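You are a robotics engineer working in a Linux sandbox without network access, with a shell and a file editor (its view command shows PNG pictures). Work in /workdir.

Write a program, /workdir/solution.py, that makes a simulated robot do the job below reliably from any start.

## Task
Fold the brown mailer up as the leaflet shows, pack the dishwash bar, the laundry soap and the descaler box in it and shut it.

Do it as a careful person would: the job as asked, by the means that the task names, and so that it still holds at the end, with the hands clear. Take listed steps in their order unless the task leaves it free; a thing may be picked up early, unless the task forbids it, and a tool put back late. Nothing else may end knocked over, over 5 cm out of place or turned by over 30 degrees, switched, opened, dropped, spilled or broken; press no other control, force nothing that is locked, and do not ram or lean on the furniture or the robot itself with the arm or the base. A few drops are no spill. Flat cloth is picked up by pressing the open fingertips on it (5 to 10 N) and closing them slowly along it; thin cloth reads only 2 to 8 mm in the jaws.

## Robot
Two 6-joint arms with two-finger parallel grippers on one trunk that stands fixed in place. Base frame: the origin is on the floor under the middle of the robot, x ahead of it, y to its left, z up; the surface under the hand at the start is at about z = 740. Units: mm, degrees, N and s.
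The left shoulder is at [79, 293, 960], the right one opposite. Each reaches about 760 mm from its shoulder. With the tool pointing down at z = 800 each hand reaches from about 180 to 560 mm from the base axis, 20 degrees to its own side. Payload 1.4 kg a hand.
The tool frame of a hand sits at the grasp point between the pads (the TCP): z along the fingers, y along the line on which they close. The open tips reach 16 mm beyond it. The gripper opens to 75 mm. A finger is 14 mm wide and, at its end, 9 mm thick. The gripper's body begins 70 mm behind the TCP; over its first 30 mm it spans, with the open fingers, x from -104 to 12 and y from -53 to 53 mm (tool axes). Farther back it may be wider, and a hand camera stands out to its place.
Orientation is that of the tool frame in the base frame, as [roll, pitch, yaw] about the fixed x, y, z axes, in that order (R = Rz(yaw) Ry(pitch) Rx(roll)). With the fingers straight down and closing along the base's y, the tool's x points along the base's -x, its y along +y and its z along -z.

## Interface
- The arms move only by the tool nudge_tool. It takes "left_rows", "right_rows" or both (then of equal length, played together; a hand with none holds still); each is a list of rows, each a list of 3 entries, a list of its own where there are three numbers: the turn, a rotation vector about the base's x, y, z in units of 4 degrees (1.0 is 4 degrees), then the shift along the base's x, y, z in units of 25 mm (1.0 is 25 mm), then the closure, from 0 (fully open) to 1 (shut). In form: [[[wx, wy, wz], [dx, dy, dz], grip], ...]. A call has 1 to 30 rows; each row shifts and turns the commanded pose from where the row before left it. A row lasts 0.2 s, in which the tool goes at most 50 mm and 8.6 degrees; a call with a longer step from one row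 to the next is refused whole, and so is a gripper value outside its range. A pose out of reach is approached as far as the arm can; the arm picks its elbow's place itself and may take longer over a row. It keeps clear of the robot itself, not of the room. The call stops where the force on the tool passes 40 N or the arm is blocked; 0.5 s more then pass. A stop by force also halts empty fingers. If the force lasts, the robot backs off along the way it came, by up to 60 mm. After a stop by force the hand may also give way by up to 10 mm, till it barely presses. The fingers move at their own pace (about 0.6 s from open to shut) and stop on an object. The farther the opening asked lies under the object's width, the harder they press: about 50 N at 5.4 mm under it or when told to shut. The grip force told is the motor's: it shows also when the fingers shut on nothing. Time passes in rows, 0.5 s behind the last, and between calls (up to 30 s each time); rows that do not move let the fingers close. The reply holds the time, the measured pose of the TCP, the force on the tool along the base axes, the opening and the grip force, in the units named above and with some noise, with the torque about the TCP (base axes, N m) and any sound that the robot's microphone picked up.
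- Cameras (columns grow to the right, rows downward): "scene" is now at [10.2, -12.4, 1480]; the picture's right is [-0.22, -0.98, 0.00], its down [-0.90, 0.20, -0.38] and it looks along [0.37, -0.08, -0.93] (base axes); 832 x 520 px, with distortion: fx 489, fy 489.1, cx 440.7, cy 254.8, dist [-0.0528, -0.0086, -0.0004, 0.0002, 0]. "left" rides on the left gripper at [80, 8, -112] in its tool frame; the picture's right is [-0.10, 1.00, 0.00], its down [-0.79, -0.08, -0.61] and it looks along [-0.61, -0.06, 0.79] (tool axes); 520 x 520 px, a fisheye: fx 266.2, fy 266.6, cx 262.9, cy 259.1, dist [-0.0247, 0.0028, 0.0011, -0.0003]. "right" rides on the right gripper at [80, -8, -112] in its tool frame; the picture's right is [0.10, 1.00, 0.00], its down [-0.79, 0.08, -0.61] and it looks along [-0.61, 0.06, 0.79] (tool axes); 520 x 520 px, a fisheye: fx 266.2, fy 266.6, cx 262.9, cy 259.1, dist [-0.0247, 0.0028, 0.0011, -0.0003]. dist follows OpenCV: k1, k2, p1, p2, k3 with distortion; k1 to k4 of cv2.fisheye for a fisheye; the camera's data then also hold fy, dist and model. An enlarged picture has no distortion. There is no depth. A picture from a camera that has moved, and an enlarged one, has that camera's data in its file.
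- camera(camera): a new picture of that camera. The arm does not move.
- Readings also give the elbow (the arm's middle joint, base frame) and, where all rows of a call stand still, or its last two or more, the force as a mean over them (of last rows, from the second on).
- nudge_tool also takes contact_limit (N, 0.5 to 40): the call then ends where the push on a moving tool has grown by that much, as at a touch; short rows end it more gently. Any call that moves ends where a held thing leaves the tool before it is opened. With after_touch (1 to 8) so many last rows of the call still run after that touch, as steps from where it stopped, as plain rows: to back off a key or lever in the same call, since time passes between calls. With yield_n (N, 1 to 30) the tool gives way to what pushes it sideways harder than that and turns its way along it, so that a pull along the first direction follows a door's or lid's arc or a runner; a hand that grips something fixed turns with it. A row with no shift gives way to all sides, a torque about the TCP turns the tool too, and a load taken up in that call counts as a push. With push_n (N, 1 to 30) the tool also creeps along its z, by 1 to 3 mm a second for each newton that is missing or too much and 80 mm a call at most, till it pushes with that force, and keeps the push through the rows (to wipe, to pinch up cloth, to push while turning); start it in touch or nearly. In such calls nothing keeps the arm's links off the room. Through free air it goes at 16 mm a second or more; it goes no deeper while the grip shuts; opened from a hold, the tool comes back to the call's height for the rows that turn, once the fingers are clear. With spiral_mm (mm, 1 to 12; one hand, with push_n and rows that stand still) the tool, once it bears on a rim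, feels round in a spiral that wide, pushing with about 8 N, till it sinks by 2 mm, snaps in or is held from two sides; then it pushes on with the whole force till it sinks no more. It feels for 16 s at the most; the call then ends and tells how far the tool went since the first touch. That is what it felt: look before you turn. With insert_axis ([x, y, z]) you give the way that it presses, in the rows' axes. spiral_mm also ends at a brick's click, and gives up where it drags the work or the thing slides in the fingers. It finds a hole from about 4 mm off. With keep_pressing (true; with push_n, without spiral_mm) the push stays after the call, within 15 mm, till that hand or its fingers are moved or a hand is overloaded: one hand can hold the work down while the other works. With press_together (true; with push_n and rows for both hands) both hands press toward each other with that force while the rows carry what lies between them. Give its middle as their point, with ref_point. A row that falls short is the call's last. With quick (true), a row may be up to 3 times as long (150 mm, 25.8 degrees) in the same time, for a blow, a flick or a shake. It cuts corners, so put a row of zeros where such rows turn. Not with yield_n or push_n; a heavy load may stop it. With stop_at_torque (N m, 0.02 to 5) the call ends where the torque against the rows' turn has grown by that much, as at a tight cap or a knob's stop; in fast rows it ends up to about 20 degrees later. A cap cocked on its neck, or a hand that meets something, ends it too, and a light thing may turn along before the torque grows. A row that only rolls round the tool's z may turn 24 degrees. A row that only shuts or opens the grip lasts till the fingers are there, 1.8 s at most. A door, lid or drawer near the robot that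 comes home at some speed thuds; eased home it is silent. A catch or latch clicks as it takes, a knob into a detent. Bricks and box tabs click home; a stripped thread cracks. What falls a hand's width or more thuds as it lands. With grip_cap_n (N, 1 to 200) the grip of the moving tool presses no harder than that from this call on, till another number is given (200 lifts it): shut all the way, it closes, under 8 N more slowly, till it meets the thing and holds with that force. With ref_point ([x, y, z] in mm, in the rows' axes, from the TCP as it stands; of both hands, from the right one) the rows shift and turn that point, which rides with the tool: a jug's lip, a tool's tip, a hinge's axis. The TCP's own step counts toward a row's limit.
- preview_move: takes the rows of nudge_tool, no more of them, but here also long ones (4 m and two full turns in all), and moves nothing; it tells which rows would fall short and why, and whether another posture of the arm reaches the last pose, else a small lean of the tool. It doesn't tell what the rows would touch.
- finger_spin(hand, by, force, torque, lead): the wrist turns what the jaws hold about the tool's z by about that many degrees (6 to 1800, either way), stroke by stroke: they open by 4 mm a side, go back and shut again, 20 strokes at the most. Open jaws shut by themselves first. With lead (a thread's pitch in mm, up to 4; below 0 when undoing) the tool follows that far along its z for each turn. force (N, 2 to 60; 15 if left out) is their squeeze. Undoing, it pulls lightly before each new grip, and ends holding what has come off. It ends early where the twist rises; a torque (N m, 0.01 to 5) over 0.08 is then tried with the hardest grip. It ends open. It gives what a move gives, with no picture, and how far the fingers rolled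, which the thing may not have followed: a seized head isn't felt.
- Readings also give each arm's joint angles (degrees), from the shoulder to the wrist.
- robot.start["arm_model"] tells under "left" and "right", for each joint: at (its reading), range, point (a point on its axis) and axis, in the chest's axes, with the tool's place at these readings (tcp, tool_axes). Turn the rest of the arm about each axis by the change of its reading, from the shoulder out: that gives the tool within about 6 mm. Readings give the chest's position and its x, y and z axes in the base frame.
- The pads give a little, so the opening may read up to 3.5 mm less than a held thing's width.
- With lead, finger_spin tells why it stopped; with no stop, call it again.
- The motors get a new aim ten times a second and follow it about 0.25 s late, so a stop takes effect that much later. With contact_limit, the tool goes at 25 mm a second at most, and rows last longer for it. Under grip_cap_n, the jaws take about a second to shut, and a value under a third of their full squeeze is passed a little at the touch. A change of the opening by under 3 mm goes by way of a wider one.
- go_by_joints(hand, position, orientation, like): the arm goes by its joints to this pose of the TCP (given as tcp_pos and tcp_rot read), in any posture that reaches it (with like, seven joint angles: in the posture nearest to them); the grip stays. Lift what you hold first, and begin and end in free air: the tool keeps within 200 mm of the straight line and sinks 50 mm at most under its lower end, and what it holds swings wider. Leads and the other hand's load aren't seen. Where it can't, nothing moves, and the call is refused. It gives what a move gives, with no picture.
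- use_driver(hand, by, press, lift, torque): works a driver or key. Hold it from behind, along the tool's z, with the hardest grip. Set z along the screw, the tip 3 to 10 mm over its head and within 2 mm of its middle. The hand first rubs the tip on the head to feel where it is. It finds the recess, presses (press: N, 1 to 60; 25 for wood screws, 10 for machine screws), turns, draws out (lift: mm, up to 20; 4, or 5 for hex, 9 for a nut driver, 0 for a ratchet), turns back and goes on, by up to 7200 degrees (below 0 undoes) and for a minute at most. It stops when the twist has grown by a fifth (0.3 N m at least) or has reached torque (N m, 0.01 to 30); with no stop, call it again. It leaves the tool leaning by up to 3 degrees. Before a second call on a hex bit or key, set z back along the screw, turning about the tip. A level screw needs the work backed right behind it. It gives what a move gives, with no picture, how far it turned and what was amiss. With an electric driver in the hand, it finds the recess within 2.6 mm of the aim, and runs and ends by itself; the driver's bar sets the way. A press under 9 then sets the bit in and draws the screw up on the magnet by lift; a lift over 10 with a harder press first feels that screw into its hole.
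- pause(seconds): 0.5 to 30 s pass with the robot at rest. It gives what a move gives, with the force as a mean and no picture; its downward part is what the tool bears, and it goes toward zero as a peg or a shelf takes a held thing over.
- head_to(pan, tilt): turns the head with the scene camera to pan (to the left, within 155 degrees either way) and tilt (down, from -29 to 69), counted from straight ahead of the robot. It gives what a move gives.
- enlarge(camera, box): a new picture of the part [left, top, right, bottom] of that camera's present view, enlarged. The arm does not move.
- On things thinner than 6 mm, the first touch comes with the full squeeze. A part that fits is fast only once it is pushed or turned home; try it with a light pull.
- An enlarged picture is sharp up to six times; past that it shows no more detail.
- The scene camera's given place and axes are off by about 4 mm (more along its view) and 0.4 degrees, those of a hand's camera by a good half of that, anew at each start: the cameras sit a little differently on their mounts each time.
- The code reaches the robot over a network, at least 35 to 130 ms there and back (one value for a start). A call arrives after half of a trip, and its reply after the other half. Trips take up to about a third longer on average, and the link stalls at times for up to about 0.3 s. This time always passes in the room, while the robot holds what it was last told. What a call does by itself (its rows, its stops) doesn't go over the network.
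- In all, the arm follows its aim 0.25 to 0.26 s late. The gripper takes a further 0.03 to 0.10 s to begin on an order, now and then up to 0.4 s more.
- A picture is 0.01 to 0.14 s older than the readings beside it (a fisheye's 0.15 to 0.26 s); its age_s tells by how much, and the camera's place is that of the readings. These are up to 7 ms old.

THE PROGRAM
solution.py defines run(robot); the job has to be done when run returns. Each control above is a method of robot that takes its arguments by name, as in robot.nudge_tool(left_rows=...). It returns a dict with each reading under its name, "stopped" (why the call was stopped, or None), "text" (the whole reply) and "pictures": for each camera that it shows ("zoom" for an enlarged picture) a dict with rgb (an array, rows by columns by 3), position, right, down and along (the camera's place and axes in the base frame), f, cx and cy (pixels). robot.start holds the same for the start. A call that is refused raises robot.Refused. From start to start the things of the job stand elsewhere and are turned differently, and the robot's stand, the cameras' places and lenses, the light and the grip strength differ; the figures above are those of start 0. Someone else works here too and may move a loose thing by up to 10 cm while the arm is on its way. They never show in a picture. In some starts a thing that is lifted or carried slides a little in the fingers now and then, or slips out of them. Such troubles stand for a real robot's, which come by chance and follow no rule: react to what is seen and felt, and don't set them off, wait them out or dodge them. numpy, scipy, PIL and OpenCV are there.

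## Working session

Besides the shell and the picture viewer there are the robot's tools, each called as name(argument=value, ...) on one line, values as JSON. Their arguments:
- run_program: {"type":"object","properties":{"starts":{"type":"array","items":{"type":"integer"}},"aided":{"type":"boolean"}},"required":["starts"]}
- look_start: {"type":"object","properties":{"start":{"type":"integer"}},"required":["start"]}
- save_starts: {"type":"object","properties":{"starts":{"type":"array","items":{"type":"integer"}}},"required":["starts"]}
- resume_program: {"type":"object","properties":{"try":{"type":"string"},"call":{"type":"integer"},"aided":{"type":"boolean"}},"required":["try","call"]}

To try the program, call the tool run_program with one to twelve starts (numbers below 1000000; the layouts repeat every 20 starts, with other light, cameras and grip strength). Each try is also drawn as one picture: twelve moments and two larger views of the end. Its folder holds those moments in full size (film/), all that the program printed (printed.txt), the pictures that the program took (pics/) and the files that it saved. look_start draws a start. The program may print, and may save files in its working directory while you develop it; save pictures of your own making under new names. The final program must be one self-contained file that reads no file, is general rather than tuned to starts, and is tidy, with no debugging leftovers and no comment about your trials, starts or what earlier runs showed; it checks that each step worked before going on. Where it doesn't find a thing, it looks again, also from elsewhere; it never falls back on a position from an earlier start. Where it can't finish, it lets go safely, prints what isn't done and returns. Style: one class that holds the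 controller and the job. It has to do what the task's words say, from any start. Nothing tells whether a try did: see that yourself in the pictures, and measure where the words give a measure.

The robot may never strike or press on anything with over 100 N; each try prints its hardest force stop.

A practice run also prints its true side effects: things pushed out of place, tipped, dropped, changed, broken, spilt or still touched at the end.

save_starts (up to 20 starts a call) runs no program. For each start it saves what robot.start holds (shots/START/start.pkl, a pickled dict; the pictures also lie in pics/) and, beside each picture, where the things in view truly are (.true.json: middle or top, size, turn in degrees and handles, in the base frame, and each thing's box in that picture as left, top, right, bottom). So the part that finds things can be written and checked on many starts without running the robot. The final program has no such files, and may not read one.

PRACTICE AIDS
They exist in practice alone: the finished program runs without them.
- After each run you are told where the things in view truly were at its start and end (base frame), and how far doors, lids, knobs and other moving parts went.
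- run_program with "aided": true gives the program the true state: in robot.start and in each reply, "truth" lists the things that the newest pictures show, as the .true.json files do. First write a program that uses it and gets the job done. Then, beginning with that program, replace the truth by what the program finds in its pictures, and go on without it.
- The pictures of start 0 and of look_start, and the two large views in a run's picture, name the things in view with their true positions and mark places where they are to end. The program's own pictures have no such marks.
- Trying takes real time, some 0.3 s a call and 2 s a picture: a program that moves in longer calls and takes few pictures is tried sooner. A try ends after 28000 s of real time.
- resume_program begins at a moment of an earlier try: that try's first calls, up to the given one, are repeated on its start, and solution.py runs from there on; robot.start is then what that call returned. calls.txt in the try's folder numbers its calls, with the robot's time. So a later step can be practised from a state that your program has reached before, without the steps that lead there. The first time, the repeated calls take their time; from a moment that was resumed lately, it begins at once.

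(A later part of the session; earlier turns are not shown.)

run_program(starts=[110,111,112,113,114,115,116,117,118,119])

```text
start 110: the program ran to its end; ended at 887 s after 554 calls; force stops 0; side effects: none; picture: runs/134_start110/film.png
truly, at the start (base frame, mm): brown mailer middle [306.0, -153.0, 741.0], turned -72.0 degrees; dishwash bar middle [605.0, 286.0, 752.0], turned 83.0 degrees; brown mailer inside top [310.0, -152.0, 743.0], turned -72.0 degrees; laundry soap middle [520.0, 291.0, 752.0], turned 87.0 degrees; descaler box middle [435.0, 296.0, 752.0], turned 90.0 degrees; brown mailer back wall middle [400.0, -124.0, 741.0], turned to -0.0 degrees (shut 90.0, open 0.0); shelf divider middle [310.0, 447.0, 775.0], turned 0.0 degrees; brown mailer left outer wall middle [264.0, -20.0, 741.0], turned to 0.0 degrees (shut 90.0, open 0.0); brown mailer left back ear middle [358.0, 4.0, 741.0], turned to 0.0 degrees (shut 90.0, open 0.0); brown mailer left wall top middle [253.0, 13.0, 741.0], turned to 0.0 degrees (shut 90.0, open 0.0); shelf divider middle [360.0, 447.0, 775.0], turned 0.0 degrees; bath cleaner card middle [246.0, 624.0, 778.0], turned -90.0 degrees; brown mailer front wall middle [213.0, -183.0, 741.0], turned to 0.0 degrees (shut 90.0, open 0.0); brown mailer left front ear middle [173.0, -54.0, 741.0], turned to -0.0 degrees (shut 90.0, open 0.0); brown mailer left inner wall middle [243.0, 46.0, 741.0], turned to 0.0 degrees (shut 90.0, open 0.0); brown mailer lid middle [492.0, -94.0, 741.0], turned to 0.0 degrees (shut 90.0, open 0.0)
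truly, at the end (base frame, mm): brown mailer middle [351.0, -94.0, 741.0], turned -113.0 degrees; dishwash bar middle [327.0, -155.0, 751.0], turned -22.0 degrees; brown mailer inside top [354.0, -96.0, 743.0], turned -113.0 degrees; laundry soap middle [347.0, -101.0, 751.0], turned -22.0 degrees; descaler box middle [376.0, -40.0, 751.0], turned -22.0 degrees; shelf divider middle [310.0, 447.0, 775.0], turned 0.0 degrees; shelf divider middle [360.0, 447.0, 775.0], turned 0.0 degrees; shelf divider middle [410.0, 447.0, 775.0], turned 0.0 degrees; bath cleaner card middle [246.0, 624.0, 778.0], turned -90.0 degrees; divider holder middle [410.0, 447.0, 750.0], turned -90.0 degrees; shelf divider middle [460.0, 447.0, 775.0], turned 0.0 degrees; shelf divider middle [510.0, 447.0, 775.0], turned 0.0 degrees; brown mailer right wall top middle [310.0, -191.0, 804.0], turned to 90.8 degrees (shut 90.0, open 0.0); brown mailer right outer wall middle [309.0, -194.0, 773.0], turned to 89.5 degrees (shut 90.0, open 0.0); brown mailer right inner wall middle [312.0, -188.0, 773.0], turned to 88.6 degrees (shut 90.0, open 0.0); brown mailer right lid wing middle [318.0, -184.0, 779.0], turned to 94.1 degrees (shut 90.0, open 0.0)
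truly, parts that move: brown mailer back wall turns from 90 (shut) to 0 (open) degrees: -0 at the start, -0.1 to 145.5 on the way, 86.4 at the end; brown mailer left outer wall turns from 90 (shut) to 0 (open) degrees: 0 at the start, 0 to 90.4 on the way, 89.5 at the end; brown mailer left back ear turns from 90 (shut) to 0 (open) degrees: 0 at the start, -21.1 to 153.7 on the way, 89.5 at the end; brown mailer left wall top turns from 90 (shut) to 0 (open) degrees: 0 at the start, 0 to 99.6 on the way, 92.6 at the end; brown mailer front wall turns from 90 (shut) to 0 (open) degrees: 0 at the start, 0 to 146.1 on the way, 86.6 at the end; brown mailer left front ear turns from 90 (shut) to 0 (open) degrees: -0 at the start, -26.9 to 152.7 on the way, 89.6 at the end; brown mailer left inner wall turns from 90 (shut) to 0 (open) degrees: 0 at the start, 0 to 110.2 on the way, 86.8 at the end; brown mailer lid turns from 90 (shut) to 0 (open) degrees: 0 at the start, -122.3 to 95.6 on the way, 95.6 at the end
The mailer is folded, packed and shut.

start 111: the program ran to its end; ended at 893 s after 563 calls; force stops 0; side effects: none; picture: runs/134_start111/film.png
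truly, at the start (base frame, mm): brown mailer middle [285.0, -186.0, 741.0], turned -88.0 degrees; dishwash bar middle [494.0, 184.0, 752.0], turned 74.0 degrees; brown mailer inside top [289.0, -186.0, 743.0], turned -88.0 degrees; laundry soap middle [411.0, 202.0, 752.0], turned 78.0 degrees; descaler box middle [328.0, 220.0, 752.0], turned 81.0 degrees; picking tray middle [411.0, 202.0, 745.0], turned 78.0 degrees; brown mailer left outer wall middle [280.0, -46.0, 741.0], turned to 0.0 degrees (shut 90.0, open 0.0); brown mailer left back ear middle [377.0, -47.0, 741.0], turned to 0.0 degrees (shut 90.0, open 0.0); brown mailer left wall top middle [278.0, -11.0, 741.0], turned to 0.0 degrees (shut 90.0, open 0.0); brown mailer back wall middle [383.0, -182.0, 741.0], turned to -0.0 degrees (shut 90.0, open 0.0); brown mailer left inner wall middle [277.0, 23.0, 741.0], turned to 0.0 degrees (shut 90.0, open 0.0); brown mailer left front ear middle [183.0, -55.0, 741.0], turned to -0.0 degrees (shut 90.0, open 0.0); brown mailer front wall middle [188.0, -190.0, 741.0], turned to 0.0 degrees (shut 90.0, open 0.0); brown mailer left lid wing middle [476.0, -58.0, 741.0], turned to 0.0 degrees (shut 90.0, open 0.0); shelf divider middle [360.0, 397.0, 775.0], turned 0.0 degrees; shelf divider middle [310.0, 397.0, 775.0], turned 0.0 degrees
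truly, at the end (base frame, mm): brown mailer middle [327.0, -110.0, 741.0], turned -111.0 degrees; dishwash bar middle [305.0, -169.0, 751.0], turned -19.0 degrees; brown mailer inside top [331.0, -111.0, 743.0], turned -111.0 degrees; laundry soap middle [323.0, -122.0, 751.0], turned -19.0 degrees; descaler box middle [346.0, -60.0, 751.0], turned -20.0 degrees; shelf divider middle [310.0, 397.0, 775.0], turned 0.0 degrees; bath cleaner card middle [246.0, 574.0, 778.0], turned -90.0 degrees; shelf divider middle [360.0, 397.0, 775.0], turned 0.0 degrees; shelf divider middle [410.0, 397.0, 775.0], turned 0.0 degrees; divider holder middle [410.0, 397.0, 750.0], turned -90.0 degrees; shelf divider middle [460.0, 397.0, 775.0], turned 0.0 degrees; floor wash card middle [246.0, 686.0, 778.0], turned -90.0 degrees; shelf divider middle [510.0, 397.0, 775.0], turned 0.0 degrees; brown mailer right wall top middle [290.0, -208.0, 804.0], turned to 90.7 degrees (shut 90.0, open 0.0); brown mailer right outer wall middle [288.0, -211.0, 773.0], turned to 89.5 degrees (shut 90.0, open 0.0); brown mailer right inner wall middle [291.0, -205.0, 773.0], turned to 88.7 degrees (shut 90.0, open 0.0)
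truly, parts that move: brown mailer left outer wall turns from 90 (shut) to 0 (open) degrees: 0 at the start, 0 to 90.4 on the way, 89.5 at the end; brown mailer left back ear turns from 90 (shut) to 0 (open) degrees: 0 at the start, -17.4 to 153 on the way, 89.6 at the end; brown mailer left wall top turns from 90 (shut) to 0 (open) degrees: 0 at the start, 0 to 99.2 on the way, 92.4 at the end; brown mailer back wall turns from 90 (shut) to 0 (open) degrees: -0 at the start, -0.1 to 144 on the way, 85 at the end; brown mailer left inner wall turns from 90 (shut) to 0 (open) degrees: 0 at the start, 0 to 111 on the way, 87 at the end; brown mailer left front ear turns from 90 (shut) to 0 (open) degrees: -0 at the start, -27.9 to 162.4 on the way, 89.6 at the end; brown mailer front wall turns from 90 (shut) to 0 (open) degrees: 0 at the start, 0 to 146.7 on the way, 89.2 at the end; brown mailer left lid wing turns from 90 (shut) to 0 (open) degrees: 0 at the start, 0 to 172 on the way, 92 at the end
The mailer is folded, packed and shut.

start 112: the program ran to its end; ended at 873 s after 589 calls; force stops 0; side effects: none; picture: runs/134_start112/film.png
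truly, at the start (base frame, mm): brown mailer middle [376.0, -54.0, 741.0], turned -97.0 degrees; dishwash bar middle [590.0, 146.0, 752.0], turned 8.0 degrees; brown mailer inside top [380.0, -55.0, 743.0], turned -97.0 degrees; laundry soap middle [572.0, 230.0, 752.0], turned 12.0 degrees; descaler box middle [555.0, 313.0, 752.0], turned 15.0 degrees; brown mailer front wall middle [279.0, -42.0, 741.0], turned to 0.0 degrees (shut 90.0, open 0.0); brown mailer right front ear middle [263.0, -176.0, 741.0], turned to -0.0 degrees (shut 90.0, open 0.0); brown mailer right outer wall middle [358.0, -193.0, 741.0], turned to 0.0 degrees (shut 90.0, open 0.0); brown mailer right wall top middle [354.0, -228.0, 741.0], turned to 0.0 degrees (shut 90.0, open 0.0); brown mailer back wall middle [474.0, -67.0, 741.0], turned to -0.0 degrees (shut 90.0, open 0.0); brown mailer right back ear middle [455.0, -200.0, 741.0], turned to 0.0 degrees (shut 90.0, open 0.0); brown mailer right inner wall middle [349.0, -262.0, 741.0], turned to 0.0 degrees (shut 90.0, open 0.0); brown mailer left front ear middle [298.0, 92.0, 741.0], turned to -0.0 degrees (shut 90.0, open 0.0); brown mailer left outer wall middle [394.0, 85.0, 741.0], turned to 0.0 degrees (shut 90.0, open 0.0); bath cleaner card middle [296.0, 624.0, 778.0], turned -90.0 degrees; shelf divider middle [360.0, 447.0, 775.0], turned 0.0 degrees
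truly, at the end (base frame, mm): brown mailer middle [326.0, -91.0, 741.0], turned -112.0 degrees; dishwash bar middle [297.0, -147.0, 751.0], turned -22.0 degrees; brown mailer inside top [329.0, -93.0, 743.0], turned -112.0 degrees; laundry soap middle [320.0, -99.0, 751.0], turned -21.0 degrees; descaler box middle [346.0, -36.0, 751.0], turned -22.0 degrees; shelf divider middle [360.0, 447.0, 775.0], turned 0.0 degrees; bath cleaner card middle [296.0, 624.0, 778.0], turned -90.0 degrees; shelf divider middle [410.0, 447.0, 775.0], turned 0.0 degrees; shelf divider middle [460.0, 447.0, 775.0], turned 0.0 degrees; divider holder middle [460.0, 447.0, 750.0], turned -90.0 degrees; shelf divider middle [510.0, 447.0, 775.0], turned 0.0 degrees; floor wash card middle [296.0, 736.0, 778.0], turned -90.0 degrees; brown mailer right wall top middle [285.0, -189.0, 805.0], turned to 89.7 degrees (shut 90.0, open 0.0); shelf divider middle [560.0, 447.0, 775.0], turned 0.0 degrees; brown mailer right outer wall middle [284.0, -192.0, 773.0], turned to 89.5 degrees (shut 90.0, open 0.0); brown mailer right inner wall middle [287.0, -185.0, 774.0], turned to 89.6 degrees (shut 90.0, open 0.0)
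truly, parts that move: brown mailer front wall turns from 90 (shut) to 0 (open) degrees: 0 at the start, 0 to 146.9 on the way, 86.7 at the end; brown mailer right front ear turns from 90 (shut) to 0 (open) degrees: -0 at the start, -27.9 to 155.7 on the way, 89.6 at the end; brown mailer right outer wall turns from 90 (shut) to 0 (open) degrees: 0 at the start, 0 to 90.5 on the way, 89.5 at the end; brown mailer right wall top turns from 90 (shut) to 0 (open) degrees: 0 at the start, -0.1 to 99 on the way, 89.7 at the end; brown mailer back wall turns from 90 (shut) to 0 (open) degrees: -0 at the start, -0 to 146.3 on the way, 86.6 at the end; brown mailer right back ear turns from 90 (shut) to 0 (open) degrees: 0 at the start, -23.1 to 161.8 on the way, 89.5 at the end; brown mailer right inner wall turns from 90 (shut) to 0 (open) degrees: 0 at the start, -0.1 to 109.9 on the way, 89.6 at the end; brown mailer left front ear turns from 90 (shut) to 0 (open) degrees: -0 at the start, -27.9 to 155.4 on the way, 89.6 at the end
The mailer is folded, packed and shut.

start 113: the program ran to its end; ended at 856 s after 541 calls; force stops 0; side effects: none; picture: runs/134_start113/film.png
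truly, at the start (base frame, mm): brown mailer middle [332.0, -107.0, 741.0], turned -83.0 degrees; dishwash bar middle [513.0, 208.0, 752.0], turned 72.0 degrees; brown mailer inside top [336.0, -106.0, 743.0], turned -83.0 degrees; laundry soap middle [431.0, 230.0, 752.0], turned 75.0 degrees; descaler box middle [349.0, 252.0, 752.0], turned 78.0 degrees; brown mailer front wall middle [235.0, -118.0, 741.0], turned to 0.0 degrees (shut 90.0, open 0.0); picking tray middle [431.0, 230.0, 745.0], turned 75.0 degrees; brown mailer left inner wall middle [307.0, 101.0, 741.0], turned to 0.0 degrees (shut 90.0, open 0.0); brown mailer back wall middle [430.0, -95.0, 741.0], turned to -0.0 degrees (shut 90.0, open 0.0); brown mailer left wall top middle [311.0, 67.0, 741.0], turned to 0.0 degrees (shut 90.0, open 0.0); brown mailer right outer wall middle [349.0, -246.0, 741.0], turned to 0.0 degrees (shut 90.0, open 0.0); brown mailer left outer wall middle [315.0, 32.0, 741.0], turned to 0.0 degrees (shut 90.0, open 0.0); brown mailer right front ear middle [252.0, -252.0, 741.0], turned to -0.0 degrees (shut 90.0, open 0.0); brown mailer left front ear middle [220.0, 16.0, 741.0], turned to -0.0 degrees (shut 90.0, open 0.0); shelf divider middle [360.0, 397.0, 775.0], turned 0.0 degrees; shelf divider middle [310.0, 397.0, 775.0], turned 0.0 degrees
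truly, at the end (base frame, mm): brown mailer middle [346.0, -104.0, 741.0], turned -111.0 degrees; dishwash bar middle [322.0, -164.0, 751.0], turned -20.0 degrees; brown mailer inside top [349.0, -106.0, 743.0], turned -111.0 degrees; laundry soap middle [341.0, -114.0, 751.0], turned -20.0 degrees; descaler box middle [369.0, -52.0, 751.0], turned -20.0 degrees; shelf divider middle [310.0, 397.0, 775.0], turned 0.0 degrees; shelf divider middle [360.0, 397.0, 775.0], turned 0.0 degrees; bath cleaner card middle [246.0, 574.0, 778.0], turned -90.0 degrees; shelf divider middle [410.0, 397.0, 775.0], turned 0.0 degrees; divider holder middle [410.0, 397.0, 750.0], turned -90.0 degrees; shelf divider middle [460.0, 397.0, 775.0], turned 0.0 degrees; shelf divider middle [510.0, 397.0, 775.0], turned 0.0 degrees; brown mailer right wall top middle [309.0, -203.0, 804.0], turned to 91.1 degrees (shut 90.0, open 0.0); brown mailer right outer wall middle [308.0, -206.0, 773.0], turned to 89.5 degrees (shut 90.0, open 0.0); brown mailer right lid wing middle [316.0, -197.0, 778.0], turned to 89.2 degrees (shut 90.0, open 0.0); brown mailer right inner wall middle [310.0, -199.0, 773.0], turned to 88.2 degrees (shut 90.0, open 0.0)
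truly, parts that move: brown mailer front wall turns from 90 (shut) to 0 (open) degrees: 0 at the start, 0 to 146.8 on the way, 87.3 at the end; brown mailer left inner wall turns from 90 (shut) to 0 (open) degrees: 0 at the start, 0 to 111.5 on the way, 87.6 at the end; brown mailer back wall turns from 90 (shut) to 0 (open) degrees: -0 at the start, -0.1 to 146.2 on the way, 86 at the end; brown mailer left wall top turns from 90 (shut) to 0 (open) degrees: 0 at the start, 0 to 99.5 on the way, 91.7 at the end; brown mailer right outer wall turns from 90 (shut) to 0 (open) degrees: 0 at the start, 0 to 90.4 on the way, 89.5 at the end; brown mailer left outer wall turns from 90 (shut) to 0 (open) degrees: 0 at the start, 0 to 90.5 on the way, 89.5 at the end; brown mailer right front ear turns from 90 (shut) to 0 (open) degrees: -0 at the start, -27.9 to 156.8 on the way, 89.6 at the end; brown mailer left front ear turns from 90 (shut) to 0 (open) degrees: -0 at the start, -27.9 to 156.1 on the way, 89.6 at the end
The mailer is folded, packed and shut.

start 114: the program ran to its end; ended at 832 s after 543 calls; force stops 0; side effects: none; picture: runs/134_start114/film.png
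truly, at the start (base frame, mm): brown mailer middle [324.0, -141.0, 741.0], turned -85.0 degrees; dishwash bar middle [511.0, 231.0, 752.0], turned 101.0 degrees; brown mailer inside top [328.0, -141.0, 743.0], turned -85.0 degrees; laundry soap middle [428.0, 210.0, 752.0], turned 104.0 degrees; descaler box middle [346.0, 189.0, 752.0], turned 107.0 degrees; picking tray middle [428.0, 210.0, 745.0], turned 104.0 degrees; brown mailer front wall middle [227.0, -150.0, 741.0], turned to 0.0 degrees (shut 90.0, open 0.0); brown mailer back wall middle [422.0, -133.0, 741.0], turned to -0.0 degrees (shut 90.0, open 0.0); brown mailer left inner wall middle [306.0, 67.0, 741.0], turned to 0.0 degrees (shut 90.0, open 0.0); brown mailer left outer wall middle [312.0, -2.0, 741.0], turned to 0.0 degrees (shut 90.0, open 0.0); brown mailer left wall top middle [309.0, 33.0, 741.0], turned to 0.0 degrees (shut 90.0, open 0.0); brown mailer left front ear middle [216.0, -15.0, 741.0], turned to -0.0 degrees (shut 90.0, open 0.0); brown mailer left back ear middle [409.0, 2.0, 741.0], turned to 0.0 degrees (shut 90.0, open 0.0); brown mailer right outer wall middle [336.0, -281.0, 741.0], turned to 0.0 degrees (shut 90.0, open 0.0); brown mailer right front ear middle [239.0, -284.0, 741.0], turned to -0.0 degrees (shut 90.0, open 0.0); brown mailer right back ear middle [432.0, -267.0, 741.0], turned to 0.0 degrees (shut 90.0, open 0.0)
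truly, at the end (base frame, mm): brown mailer middle [347.0, -88.0, 741.0], turned -111.0 degrees; dishwash bar middle [324.0, -144.0, 751.0], turned 160.0 degrees; brown mailer inside top [350.0, -90.0, 743.0], turned -111.0 degrees; laundry soap middle [344.0, -99.0, 751.0], turned 163.0 degrees; descaler box middle [368.0, -32.0, 751.0], turned 160.0 degrees; bath cleaner card middle [246.0, 574.0, 778.0], turned -90.0 degrees; shelf divider middle [310.0, 397.0, 775.0], turned 0.0 degrees; shelf divider middle [360.0, 397.0, 775.0], turned 0.0 degrees; shelf divider middle [410.0, 397.0, 775.0], turned 0.0 degrees; floor wash card middle [246.0, 686.0, 778.0], turned -90.0 degrees; divider holder middle [410.0, 397.0, 750.0], turned -90.0 degrees; shelf divider middle [460.0, 397.0, 775.0], turned 0.0 degrees; shelf divider middle [510.0, 397.0, 775.0], turned 0.0 degrees; brown mailer right wall top middle [310.0, -187.0, 804.0], turned to 90.7 degrees (shut 90.0, open 0.0); card holder middle [245.0, 742.0, 750.0], turned -90.0 degrees; brown mailer right outer wall middle [309.0, -190.0, 773.0], turned to 89.5 degrees (shut 90.0, open 0.0)
truly, parts that move: brown mailer front wall turns from 90 (shut) to 0 (open) degrees: 0 at the start, 0 to 147.2 on the way, 87 at the end; brown mailer back wall turns from 90 (shut) to 0 (open) degrees: -0 at the start, -0.1 to 145.5 on the way, 87.4 at the end; brown mailer left inner wall turns from 90 (shut) to 0 (open) degrees: 0 at the start, 0 to 111.6 on the way, 87 at the end; brown mailer left outer wall turns from 90 (shut) to 0 (open) degrees: 0 at the start, 0 to 90.4 on the way, 89.6 at the end; brown mailer left wall top turns from 90 (shut) to 0 (open) degrees: 0 at the start, 0 to 99.6 on the way, 92.4 at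 the end; brown mailer left front ear turns from 90 (shut) to 0 (open) degrees: -0 at the start, -28.2 to 152.1 on the way, 89.6 at the end; brown mailer left back ear turns from 90 (shut) to 0 (open) degrees: 0 at the start, -20.6 to 154.5 on the way, 89.6 at the end; brown mailer right outer wall turns from 90 (shut) to 0 (open) degrees: 0 at the start, 0 to 90.4 on the way, 89.5 at the end
The mailer is folded, packed and shut.

start 115: the program ran to its end; ended at 860 s after 559 calls; force stops 1, the hardest at 40 N; side effects: none; picture: runs/134_start115/film.png
truly, at the start (base frame, mm): brown mailer middle [320.0, -86.0, 741.0], turned -60.0 degrees; dishwash bar middle [274.0, 273.0, 752.0], turned -105.0 degrees; brown mailer inside top [323.0, -84.0, 743.0], turned -60.0 degrees; laundry soap middle [357.0, 256.0, 752.0], turned -102.0 degrees; descaler box middle [440.0, 239.0, 752.0], turned -98.0 degrees; brown mailer left outer wall middle [251.0, 36.0, 741.0], turned to 0.0 degrees (shut 90.0, open 0.0); brown mailer front wall middle [235.0, -134.0, 741.0], turned to 0.0 degrees (shut 90.0, open 0.0); brown mailer left front ear middle [169.0, -16.0, 741.0], turned to -0.0 degrees (shut 90.0, open 0.0); brown mailer left wall top middle [234.0, 67.0, 741.0], turned to 0.0 degrees (shut 90.0, open 0.0); brown mailer back wall middle [405.0, -37.0, 741.0], turned to -0.0 degrees (shut 90.0, open 0.0); brown mailer left back ear middle [337.0, 79.0, 741.0], turned to 0.0 degrees (shut 90.0, open 0.0); brown mailer left inner wall middle [217.0, 96.0, 741.0], turned to 0.0 degrees (shut 90.0, open 0.0); picking tray middle [357.0, 256.0, 745.0], turned -102.0 degrees; brown mailer right outer wall middle [389.0, -207.0, 741.0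], turned to 0.0 degrees (shut 90.0, open 0.0); brown mailer left lid wing middle [431.0, 116.0, 741.0], turned to 0.0 degrees (shut 90.0, open 0.0); brown mailer right front ear middle [302.0, -251.0, 741.0], turned to -0.0 degrees (shut 90.0, open 0.0)
truly, at the end (base frame, mm): brown mailer middle [345.0, -92.0, 741.0], turned -110.0 degrees; dishwash bar middle [324.0, -148.0, 751.0], turned 161.0 degrees; brown mailer inside top [348.0, -94.0, 743.0], turned -110.0 degrees; laundry soap middle [335.0, -100.0, 751.0], turned 160.0 degrees; descaler box middle [363.0, -38.0, 751.0], turned 161.0 degrees; shelf divider middle [310.0, 447.0, 775.0], turned 0.0 degrees; shelf divider middle [360.0, 447.0, 775.0], turned 0.0 degrees; bath cleaner card middle [246.0, 624.0, 778.0], turned -90.0 degrees; shelf divider middle [410.0, 447.0, 775.0], turned 0.0 degrees; divider holder middle [410.0, 447.0, 750.0], turned -90.0 degrees; shelf divider middle [460.0, 447.0, 775.0], turned 0.0 degrees; shelf divider middle [510.0, 447.0, 775.0], turned 0.0 degrees; brown mailer right wall top middle [308.0, -191.0, 805.0], turned to 89.7 degrees (shut 90.0, open 0.0); picking tray middle [358.0, 256.0, 745.0], turned -102.0 degrees; brown mailer right outer wall middle [307.0, -194.0, 773.0], turned to 89.5 degrees (shut 90.0, open 0.0); brown mailer right lid wing middle [315.0, -185.0, 779.0], turned to 90.2 degrees (shut 90.0, open 0.0)
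truly, parts that move: brown mailer left outer wall turns from 90 (shut) to 0 (open) degrees: 0 at the start, 0 to 90.4 on the way, 89.6 at the end; brown mailer front wall turns from 90 (shut) to 0 (open) degrees: 0 at the start, 0 to 146.1 on the way, 88.5 at the end; brown mailer left front ear turns from 90 (shut) to 0 (open) degrees: -0 at the start, -26.9 to 164 on the way, 89.6 at the end; brown mailer left wall top turns from 90 (shut) to 0 (open) degrees: 0 at the start, 0 to 99.6 on the way, 92.4 at the end; brown mailer back wall turns from 90 (shut) to 0 (open) degrees: -0 at the start, -0.1 to 151.1 on the way, 87.3 at the end; brown mailer left back ear turns from 90 (shut) to 0 (open) degrees: 0 at the start, -37.8 to 156.3 on the way, 89.6 at the end; brown mailer left inner wall turns from 90 (shut) to 0 (open) degrees: 0 at the start, 0 to 111.4 on the way, 87 at the end; brown mailer right outer wall turns from 90 (shut) to 0 (open) degrees: 0 at the start, 0 to 90.4 on the way, 89.5 at the end
The mailer is folded, packed and shut.

start 116: the program ran to its end; ended at 883 s after 594 calls; force stops 1, the hardest at 40 N; side effects: none; picture: runs/134_start116/film.png
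truly, at the start (base frame, mm): brown mailer middle [271.0, -28.0, 741.0], turned -122.0 degrees; dishwash bar middle [453.0, 269.0, 752.0], turned 83.0 degrees; brown mailer inside top [274.0, -30.0, 743.0], turned -122.0 degrees; laundry soap middle [368.0, 275.0, 752.0], turned 86.0 degrees; descaler box middle [283.0, 280.0, 752.0], turned 90.0 degrees; shelf divider middle [360.0, 447.0, 775.0], turned 0.0 degrees; shelf divider middle [310.0, 447.0, 775.0], turned 0.0 degrees; shelf divider middle [410.0, 447.0, 775.0], turned 0.0 degrees; shelf divider middle [260.0, 447.0, 775.0], turned 0.0 degrees; shelf divider middle [460.0, 447.0, 775.0], turned 0.0 degrees; divider holder middle [360.0, 447.0, 750.0], turned -90.0 degrees; brown mailer front wall middle [188.0, 24.0, 741.0], turned to 0.0 degrees (shut 90.0, open 0.0); brown mailer back wall middle [354.0, -81.0, 741.0], turned to -0.0 degrees (shut 90.0, open 0.0); picking tray middle [368.0, 275.0, 745.0], turned 86.0 degrees; brown mailer left outer wall middle [345.0, 90.0, 741.0], turned to 0.0 degrees (shut 90.0, open 0.0); brown mailer right outer wall middle [196.0, -147.0, 741.0], turned to 0.0 degrees (shut 90.0, open 0.0)
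truly, at the end (base frame, mm): brown mailer middle [341.0, -92.0, 741.0], turned -112.0 degrees; dishwash bar middle [317.0, -147.0, 751.0], turned -23.0 degrees; brown mailer inside top [345.0, -93.0, 743.0], turned -112.0 degrees; laundry soap middle [339.0, -100.0, 751.0], turned -22.0 degrees; descaler box middle [364.0, -35.0, 751.0], turned -22.0 degrees; shelf divider middle [260.0, 447.0, 775.0], turned 0.0 degrees; shelf divider middle [310.0, 447.0, 775.0], turned 0.0 degrees; shelf divider middle [360.0, 447.0, 775.0], turned 0.0 degrees; shelf divider middle [410.0, 447.0, 775.0], turned 0.0 degrees; divider holder middle [360.0, 447.0, 750.0], turned -90.0 degrees; shelf divider middle [460.0, 447.0, 775.0], turned 0.0 degrees; picking tray middle [371.0, 284.0, 745.0], turned 83.0 degrees; brown mailer right wall top middle [302.0, -190.0, 804.0], turned to 90.8 degrees (shut 90.0, open 0.0); brown mailer right outer wall middle [301.0, -193.0, 773.0], turned to 89.5 degrees (shut 90.0, open 0.0); brown mailer right inner wall middle [304.0, -186.0, 773.0], turned to 88.5 degrees (shut 90.0, open 0.0); brown mailer right lid wing middle [309.0, -182.0, 779.0], turned to 92.7 degrees (shut 90.0, open 0.0)
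truly, parts that move: brown mailer front wall turns from 90 (shut) to 0 (open) degrees: 0 at the start, 0 to 149.3 on the way, 88 at the end; brown mailer back wall turns from 90 (shut) to 0 (open) degrees: -0 at the start, -0.1 to 144.1 on the way, 87.1 at the end; brown mailer left outer wall turns from 90 (shut) to 0 (open) degrees: 0 at the start, -0.2 to 90.4 on the way, 89.6 at the end; brown mailer right outer wall turns from 90 (shut) to 0 (open) degrees: 0 at the start, 0 to 90.5 on the way, 89.5 at the end; brown mailer right lid wing turns from 90 (shut) to 0 (open) degrees: 0 at the start, 0 to 172 on the way, 92.7 at the end; brown mailer right back ear turns from 90 (shut) to 0 (open) degrees: 0 at the start, -17.8 to 159.4 on the way, 89.6 at the end; brown mailer lid turns from 90 (shut) to 0 (open) degrees: 0 at the start, -121.2 to 94.9 on the way, 94.9 at the end; brown mailer left back ear turns from 90 (shut) to 0 (open) degrees: 0 at the start, -17.8 to 155.7 on the way, 89.6 at the end
The mailer is folded, packed and shut.

start 117: the program ran to its end; ended at 859 s after 562 calls; force stops 2, the hardest at 40 N; side effects: none; picture: runs/134_start117/film.png
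truly, at the start (base frame, mm): brown mailer middle [333.0, -169.0, 741.0], turned -89.0 degrees; dishwash bar middle [358.0, 175.0, 752.0], turned -110.0 degrees; brown mailer inside top [337.0, -169.0, 743.0], turned -89.0 degrees; laundry soap middle [439.0, 151.0, 752.0], turned -107.0 degrees; descaler box middle [520.0, 127.0, 752.0], turned -103.0 degrees; brown mailer front wall middle [235.0, -170.0, 741.0], turned to 0.0 degrees (shut 90.0, open 0.0); brown mailer left outer wall middle [331.0, -29.0, 741.0], turned to 0.0 degrees (shut 90.0, open 0.0); brown mailer left front ear middle [234.0, -35.0, 741.0], turned to 0.0 degrees (shut 90.0, open 0.0); brown mailer back wall middle [431.0, -168.0, 741.0], turned to -0.0 degrees (shut 90.0, open 0.0); brown mailer left wall top middle [331.0, 6.0, 741.0], turned to 0.0 degrees (shut 90.0, open 0.0); brown mailer left back ear middle [428.0, -33.0, 741.0], turned to 0.0 degrees (shut 90.0, open 0.0); brown mailer left inner wall middle [330.0, 40.0, 741.0], turned to 0.0 degrees (shut 90.0, open 0.0); brown mailer right outer wall middle [334.0, -309.0, 741.0], turned to 0.0 degrees (shut 90.0, open 0.0); picking tray middle [439.0, 151.0, 745.0], turned -107.0 degrees; brown mailer right front ear middle [238.0, -305.0, 741.0], turned to 0.0 degrees (shut 90.0, open 0.0); brown mailer right back ear middle [431.0, -303.0, 741.0], turned to 0.0 degrees (shut 90.0, open 0.0)
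truly, at the end (base frame, mm): brown mailer middle [342.0, -95.0, 741.0], turned -110.0 degrees; dishwash bar middle [318.0, -152.0, 751.0], turned 161.0 degrees; brown mailer inside top [345.0, -96.0, 743.0], turned -110.0 degrees; laundry soap middle [336.0, -105.0, 751.0], turned 160.0 degrees; descaler box middle [357.0, -40.0, 751.0], turned 161.0 degrees; bath cleaner card middle [296.0, 524.0, 778.0], turned -90.0 degrees; floor wash card middle [296.0, 636.0, 778.0], turned -90.0 degrees; shelf divider middle [360.0, 347.0, 775.0], turned 0.0 degrees; shelf divider middle [410.0, 347.0, 775.0], turned 0.0 degrees; shelf divider middle [460.0, 347.0, 775.0], turned 0.0 degrees; card holder middle [295.0, 692.0, 750.0], turned -90.0 degrees; divider holder middle [460.0, 347.0, 750.0], turned -90.0 degrees; brown mailer right wall top middle [305.0, -194.0, 804.0], turned to 92.0 degrees (shut 90.0, open 0.0); shelf divider middle [510.0, 347.0, 775.0], turned 0.0 degrees; brown mailer right outer wall middle [304.0, -197.0, 773.0], turned to 89.5 degrees (shut 90.0, open 0.0); brown mailer right lid wing middle [314.0, -188.0, 778.0], turned to 90.2 degrees (shut 90.0, open 0.0)
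truly, parts that move: brown mailer front wall turns from 90 (shut) to 0 (open) degrees: 0 at the start, 0 to 147.1 on the way, 87.1 at the end; brown mailer left outer wall turns from 90 (shut) to 0 (open) degrees: 0 at the start, 0 to 90.5 on the way, 89.5 at the end; brown mailer left front ear turns from 90 (shut) to 0 (open) degrees: 0 at the start, -28.1 to 157 on the way, 89.6 at the end; brown mailer back wall turns from 90 (shut) to 0 (open) degrees: -0 at the start, -0.1 to 151.1 on the way, 84.9 at the end; brown mailer left wall top turns from 90 (shut) to 0 (open) degrees: 0 at the start, 0 to 99.4 on the way, 86.8 at the end; brown mailer left back ear turns from 90 (shut) to 0 (open) degrees: 0 at the start, -37.4 to 158 on the way, 89.5 at the end; brown mailer left inner wall turns from 90 (shut) to 0 (open) degrees: 0 at the start, 0 to 108.5 on the way, 92.6 at the end; brown mailer right outer wall turns from 90 (shut) to 0 (open) degrees: 0 at the start, 0 to 90.5 on the way, 89.5 at the end
The mailer is folded, packed and shut.

start 118: the program ran to its end; ended at 857 s after 546 calls; force stops 0; side effects: none; picture: runs/134_start118/film.png
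truly, at the start (base frame, mm): brown mailer middle [266.0, -117.0, 741.0], turned -72.0 degrees; dishwash bar middle [509.0, 225.0, 752.0], turned 76.0 degrees; brown mailer inside top [270.0, -115.0, 743.0], turned -72.0 degrees; laundry soap middle [426.0, 241.0, 752.0], turned 79.0 degrees; descaler box middle [342.0, 257.0, 752.0], turned 83.0 degrees; brown mailer back wall middle [360.0, -87.0, 741.0], turned to -0.0 degrees (shut 90.0, open 0.0); brown mailer left back ear middle [318.0, 41.0, 741.0], turned to 0.0 degrees (shut 90.0, open 0.0); brown mailer lid middle [452.0, -58.0, 741.0], turned to 0.0 degrees (shut 90.0, open 0.0); brown mailer left outer wall middle [224.0, 17.0, 741.0], turned to 0.0 degrees (shut 90.0, open 0.0); brown mailer right back ear middle [399.0, -216.0, 741.0], turned to 0.0 degrees (shut 90.0, open 0.0); brown mailer front wall middle [173.0, -146.0, 741.0], turned to 0.0 degrees (shut 90.0, open 0.0); brown mailer right outer wall middle [309.0, -250.0, 741.0], turned to 0.0 degrees (shut 90.0, open 0.0); picking tray middle [426.0, 241.0, 745.0], turned 79.0 degrees; brown mailer left wall top middle [214.0, 50.0, 741.0], turned to 0.0 degrees (shut 90.0, open 0.0); brown mailer left lid wing middle [417.0, 57.0, 741.0], turned to 0.0 degrees (shut 90.0, open 0.0); brown mailer right wall top middle [319.0, -283.0, 741.0], turned to 0.0 degrees (shut 90.0, open 0.0)
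truly, at the end (base frame, mm): brown mailer middle [334.0, -84.0, 741.0], turned -110.0 degrees; dishwash bar middle [307.0, -134.0, 751.0], turned -20.0 degrees; brown mailer inside top [337.0, -85.0, 743.0], turned -110.0 degrees; laundry soap middle [332.0, -88.0, 751.0], turned -22.0 degrees; descaler box middle [351.0, -25.0, 751.0], turned -20.0 degrees; shelf divider middle [260.0, 447.0, 775.0], turned 0.0 degrees; shelf divider middle [310.0, 447.0, 775.0], turned 0.0 degrees; shelf divider middle [360.0, 447.0, 775.0], turned 0.0 degrees; shelf divider middle [410.0, 447.0, 775.0], turned 0.0 degrees; divider holder middle [360.0, 447.0, 750.0], turned -90.0 degrees; shelf divider middle [460.0, 447.0, 775.0], turned 0.0 degrees; brown mailer right wall top middle [297.0, -183.0, 804.0], turned to 90.4 degrees (shut 90.0, open 0.0); brown mailer right outer wall middle [296.0, -186.0, 773.0], turned to 89.5 degrees (shut 90.0, open 0.0); brown mailer right inner wall middle [299.0, -179.0, 773.0], turned to 88.9 degrees (shut 90.0, open 0.0); brown mailer right lid wing middle [304.0, -174.0, 779.0], turned to 94.2 degrees (shut 90.0, open 0.0); picking tray middle [427.0, 241.0, 745.0], turned 79.0 degrees
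truly, parts that move: brown mailer back wall turns from 90 (shut) to 0 (open) degrees: -0 at the start, -0.1 to 143.9 on the way, 88.1 at the end; brown mailer left back ear turns from 90 (shut) to 0 (open) degrees: 0 at the start, -16.9 to 154.5 on the way, 89.6 at the end; brown mailer lid turns from 90 (shut) to 0 (open) degrees: 0 at the start, -121.6 to 94 on the way, 93.9 at the end; brown mailer left outer wall turns from 90 (shut) to 0 (open) degrees: 0 at the start, 0 to 90.4 on the way, 89.6 at the end; brown mailer right back ear turns from 90 (shut) to 0 (open) degrees: 0 at the start, -16.9 to 157.2 on the way, 89.6 at the end; brown mailer front wall turns from 90 (shut) to 0 (open) degrees: 0 at the start, 0 to 147.1 on the way, 87.1 at the end; brown mailer right outer wall turns from 90 (shut) to 0 (open) degrees: 0 at the start, 0 to 90.4 on the way, 89.5 at the end; brown mailer left wall top turns from 90 (shut) to 0 (open) degrees: 0 at the start, 0 to 99.4 on the way, 92.5 at the end
The mailer is folded, packed and shut.

start 119: the program ran to its end; ended at 852 s after 560 calls; force stops 1, the hardest at 40 N; side effects: none; picture: runs/134_start119/film.png
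truly, at the start (base frame, mm): brown mailer middle [432.0, -200.0, 741.0], turned -97.0 degrees; dishwash bar middle [481.0, 129.0, 752.0], turned -93.0 degrees; brown mailer inside top [436.0, -201.0, 743.0], turned -97.0 degrees; laundry soap middle [566.0, 129.0, 752.0], turned -90.0 degrees; descaler box middle [651.0, 130.0, 752.0], turned -86.0 degrees; bath cleaner card middle [346.0, 474.0, 778.0], turned -90.0 degrees; brown mailer front wall middle [335.0, -188.0, 741.0], turned to 0.0 degrees (shut 90.0, open 0.0); floor wash card middle [346.0, 586.0, 778.0], turned -90.0 degrees; brown mailer left front ear middle [353.0, -54.0, 741.0], turned to -0.0 degrees (shut 90.0, open 0.0); shelf divider middle [410.0, 297.0, 775.0], turned 0.0 degrees; brown mailer right front ear middle [320.0, -322.0, 741.0], turned to -0.0 degrees (shut 90.0, open 0.0); brown mailer left outer wall middle [450.0, -61.0, 741.0], turned to 0.0 degrees (shut 90.0, open 0.0); shelf divider middle [460.0, 297.0, 775.0], turned 0.0 degrees; card holder middle [345.0, 642.0, 750.0], turned -90.0 degrees; brown mailer right outer wall middle [415.0, -339.0, 741.0], turned to 0.0 degrees (shut 90.0, open 0.0); brown mailer left wall top middle [454.0, -27.0, 741.0], turned to 0.0 degrees (shut 90.0, open 0.0)
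truly, at the end (base frame, mm): brown mailer middle [333.0, -107.0, 741.0], turned -111.0 degrees; dishwash bar middle [308.0, -165.0, 751.0], turned -21.0 degrees; brown mailer inside top [337.0, -109.0, 743.0], turned -111.0 degrees; laundry soap middle [326.0, -115.0, 751.0], turned -18.0 degrees; descaler box middle [348.0, -52.0, 751.0], turned -21.0 degrees; bath cleaner card middle [346.0, 474.0, 778.0], turned -90.0 degrees; floor wash card middle [346.0, 586.0, 778.0], turned -90.0 degrees; card holder middle [345.0, 642.0, 750.0], turned -90.0 degrees; shelf divider middle [410.0, 297.0, 775.0], turned 0.0 degrees; toilet gel card middle [346.0, 698.0, 778.0], turned -90.0 degrees; shelf divider middle [460.0, 297.0, 775.0], turned 0.0 degrees; brown mailer right wall top middle [296.0, -206.0, 805.0], turned to 89.8 degrees (shut 90.0, open 0.0); brown mailer right outer wall middle [294.0, -209.0, 773.0], turned to 89.5 degrees (shut 90.0, open 0.0); brown mailer right inner wall middle [297.0, -202.0, 774.0], turned to 89.6 degrees (shut 90.0, open 0.0); brown mailer right lid wing middle [302.0, -198.0, 779.0], turned to 93.2 degrees (shut 90.0, open 0.0); shelf divider middle [510.0, 297.0, 775.0], turned 0.0 degrees
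truly, parts that move: brown mailer front wall turns from 90 (shut) to 0 (open) degrees: 0 at the start, -0.1 to 147.1 on the way, 86.7 at the end; brown mailer left front ear turns from 90 (shut) to 0 (open) degrees: -0 at the start, -28.1 to 160.4 on the way, 89.6 at the end; brown mailer right front ear turns from 90 (shut) to 0 (open) degrees: -0 at the start, -28.1 to 155.6 on the way, 89.6 at the end; brown mailer left outer wall turns from 90 (shut) to 0 (open) degrees: 0 at the start, -0.1 to 90.4 on the way, 89.6 at the end; brown mailer right outer wall turns from 90 (shut) to 0 (open) degrees: 0 at the start, 0 to 90.5 on the way, 89.5 at the end; brown mailer left wall top turns from 90 (shut) to 0 (open) degrees: 0 at the start, 0 to 99.5 on the way, 92.6 at the end; brown mailer right inner wall turns from 90 (shut) to 0 (open) degrees: 0 at the start, -0.1 to 111.9 on the way, 89.6 at the end; brown mailer right wall top turns from 90 (shut) to 0 (open) degrees: 0 at the start, -0.1 to 99.3 on the way, 89.8 at the end
The mailer is folded, packed and shut.
```

```bash
cd /workdir && ls runs/134_start110/film runs/134_start110; python3 -c "
from PIL import Image
import glob
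for f in sorted(glob.glob('runs/134_start110/film/*')): print(f, Image.open(f).size if f.endswith(('png','jpg')) else '')
print(Image.open('runs/134_start110/film.png').size)
" | tail -6
```

```text
runs/134_start110:
calls.txt
film
film.png
pics
printed.txt
solution.py

runs/134_start110/film:
00_0s.png
01_47s.png
02_92s.png
03_162s.png
04_233s.png
05_347s.png
06_459s.png
07_526s.png
08_567s.png
09_664s.png
10_740s.png
11_887s.png
runs/134_start110/film/07_526s.png (640, 400)
runs/134_start110/film/08_567s.png (640, 400)
runs/134_start110/film/09_664s.png (640, 400)
runs/134_start110/film/10_740s.png (640, 400)
runs/134_start110/film/11_887s.png (640, 400)
(1280, 1000)
```

View /workdir/runs/134_start117/film.png

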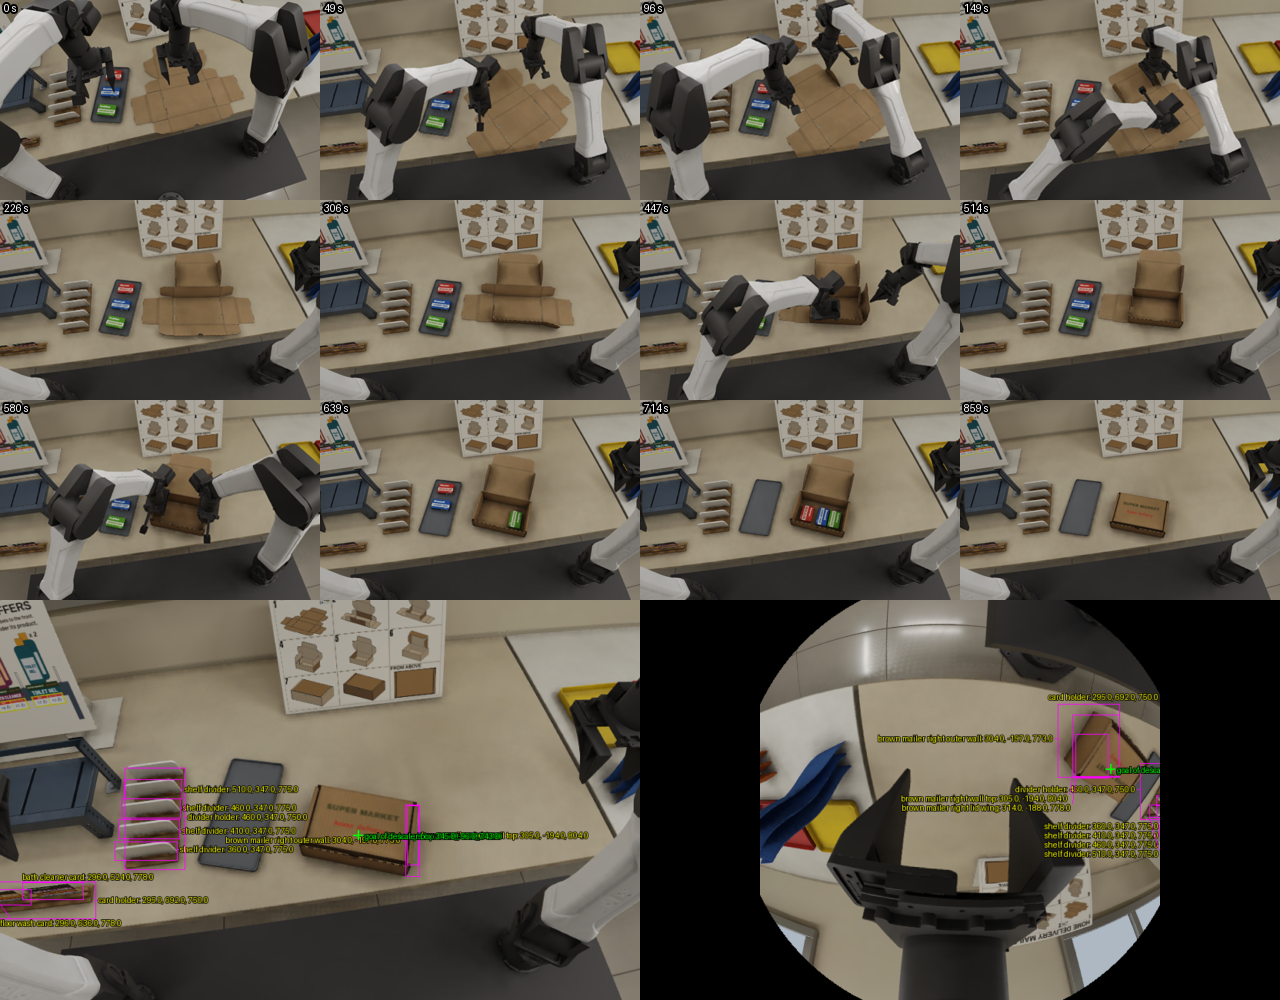

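```bash
cd /workdir && cat > tmp/ends.py <<'EOF'
import sys,glob
from PIL import Image,ImageDraw
runs=sorted(glob.glob(f'runs/{sys.argv[1]}_*')); n=len(runs); c=5; r=(n+c-1)//c
W=Image.new('RGB',(300*c,470*r))
for k,run in enumerate(runs):
    hand=sorted(p for p in glob.glob(run+'/pics/*') if p.endswith(('png','jpg')))[-1]
    a=Image.open(hand).convert('RGB').crop((80,20,440,344)).resize((300,270),Image.LANCZOS)
    b=Image.open(sorted(glob.glob(run+'/film/*'))[-1]).convert('RGB').crop((180,130,480,330))
    W.paste(a,(k%c*300,k//c*470)); W.paste(b,(k%c*300,k//c*470+270)); ImageDraw.Draw(W).text((k%c*300+4,k//c*470+4),run.split('start')[1]+' '+hand.split('/')[-1],fill='yellow')
W.save('tmp/ends.png')
EOF
python3 tmp/ends.py 134
```

```text
(no output)
```

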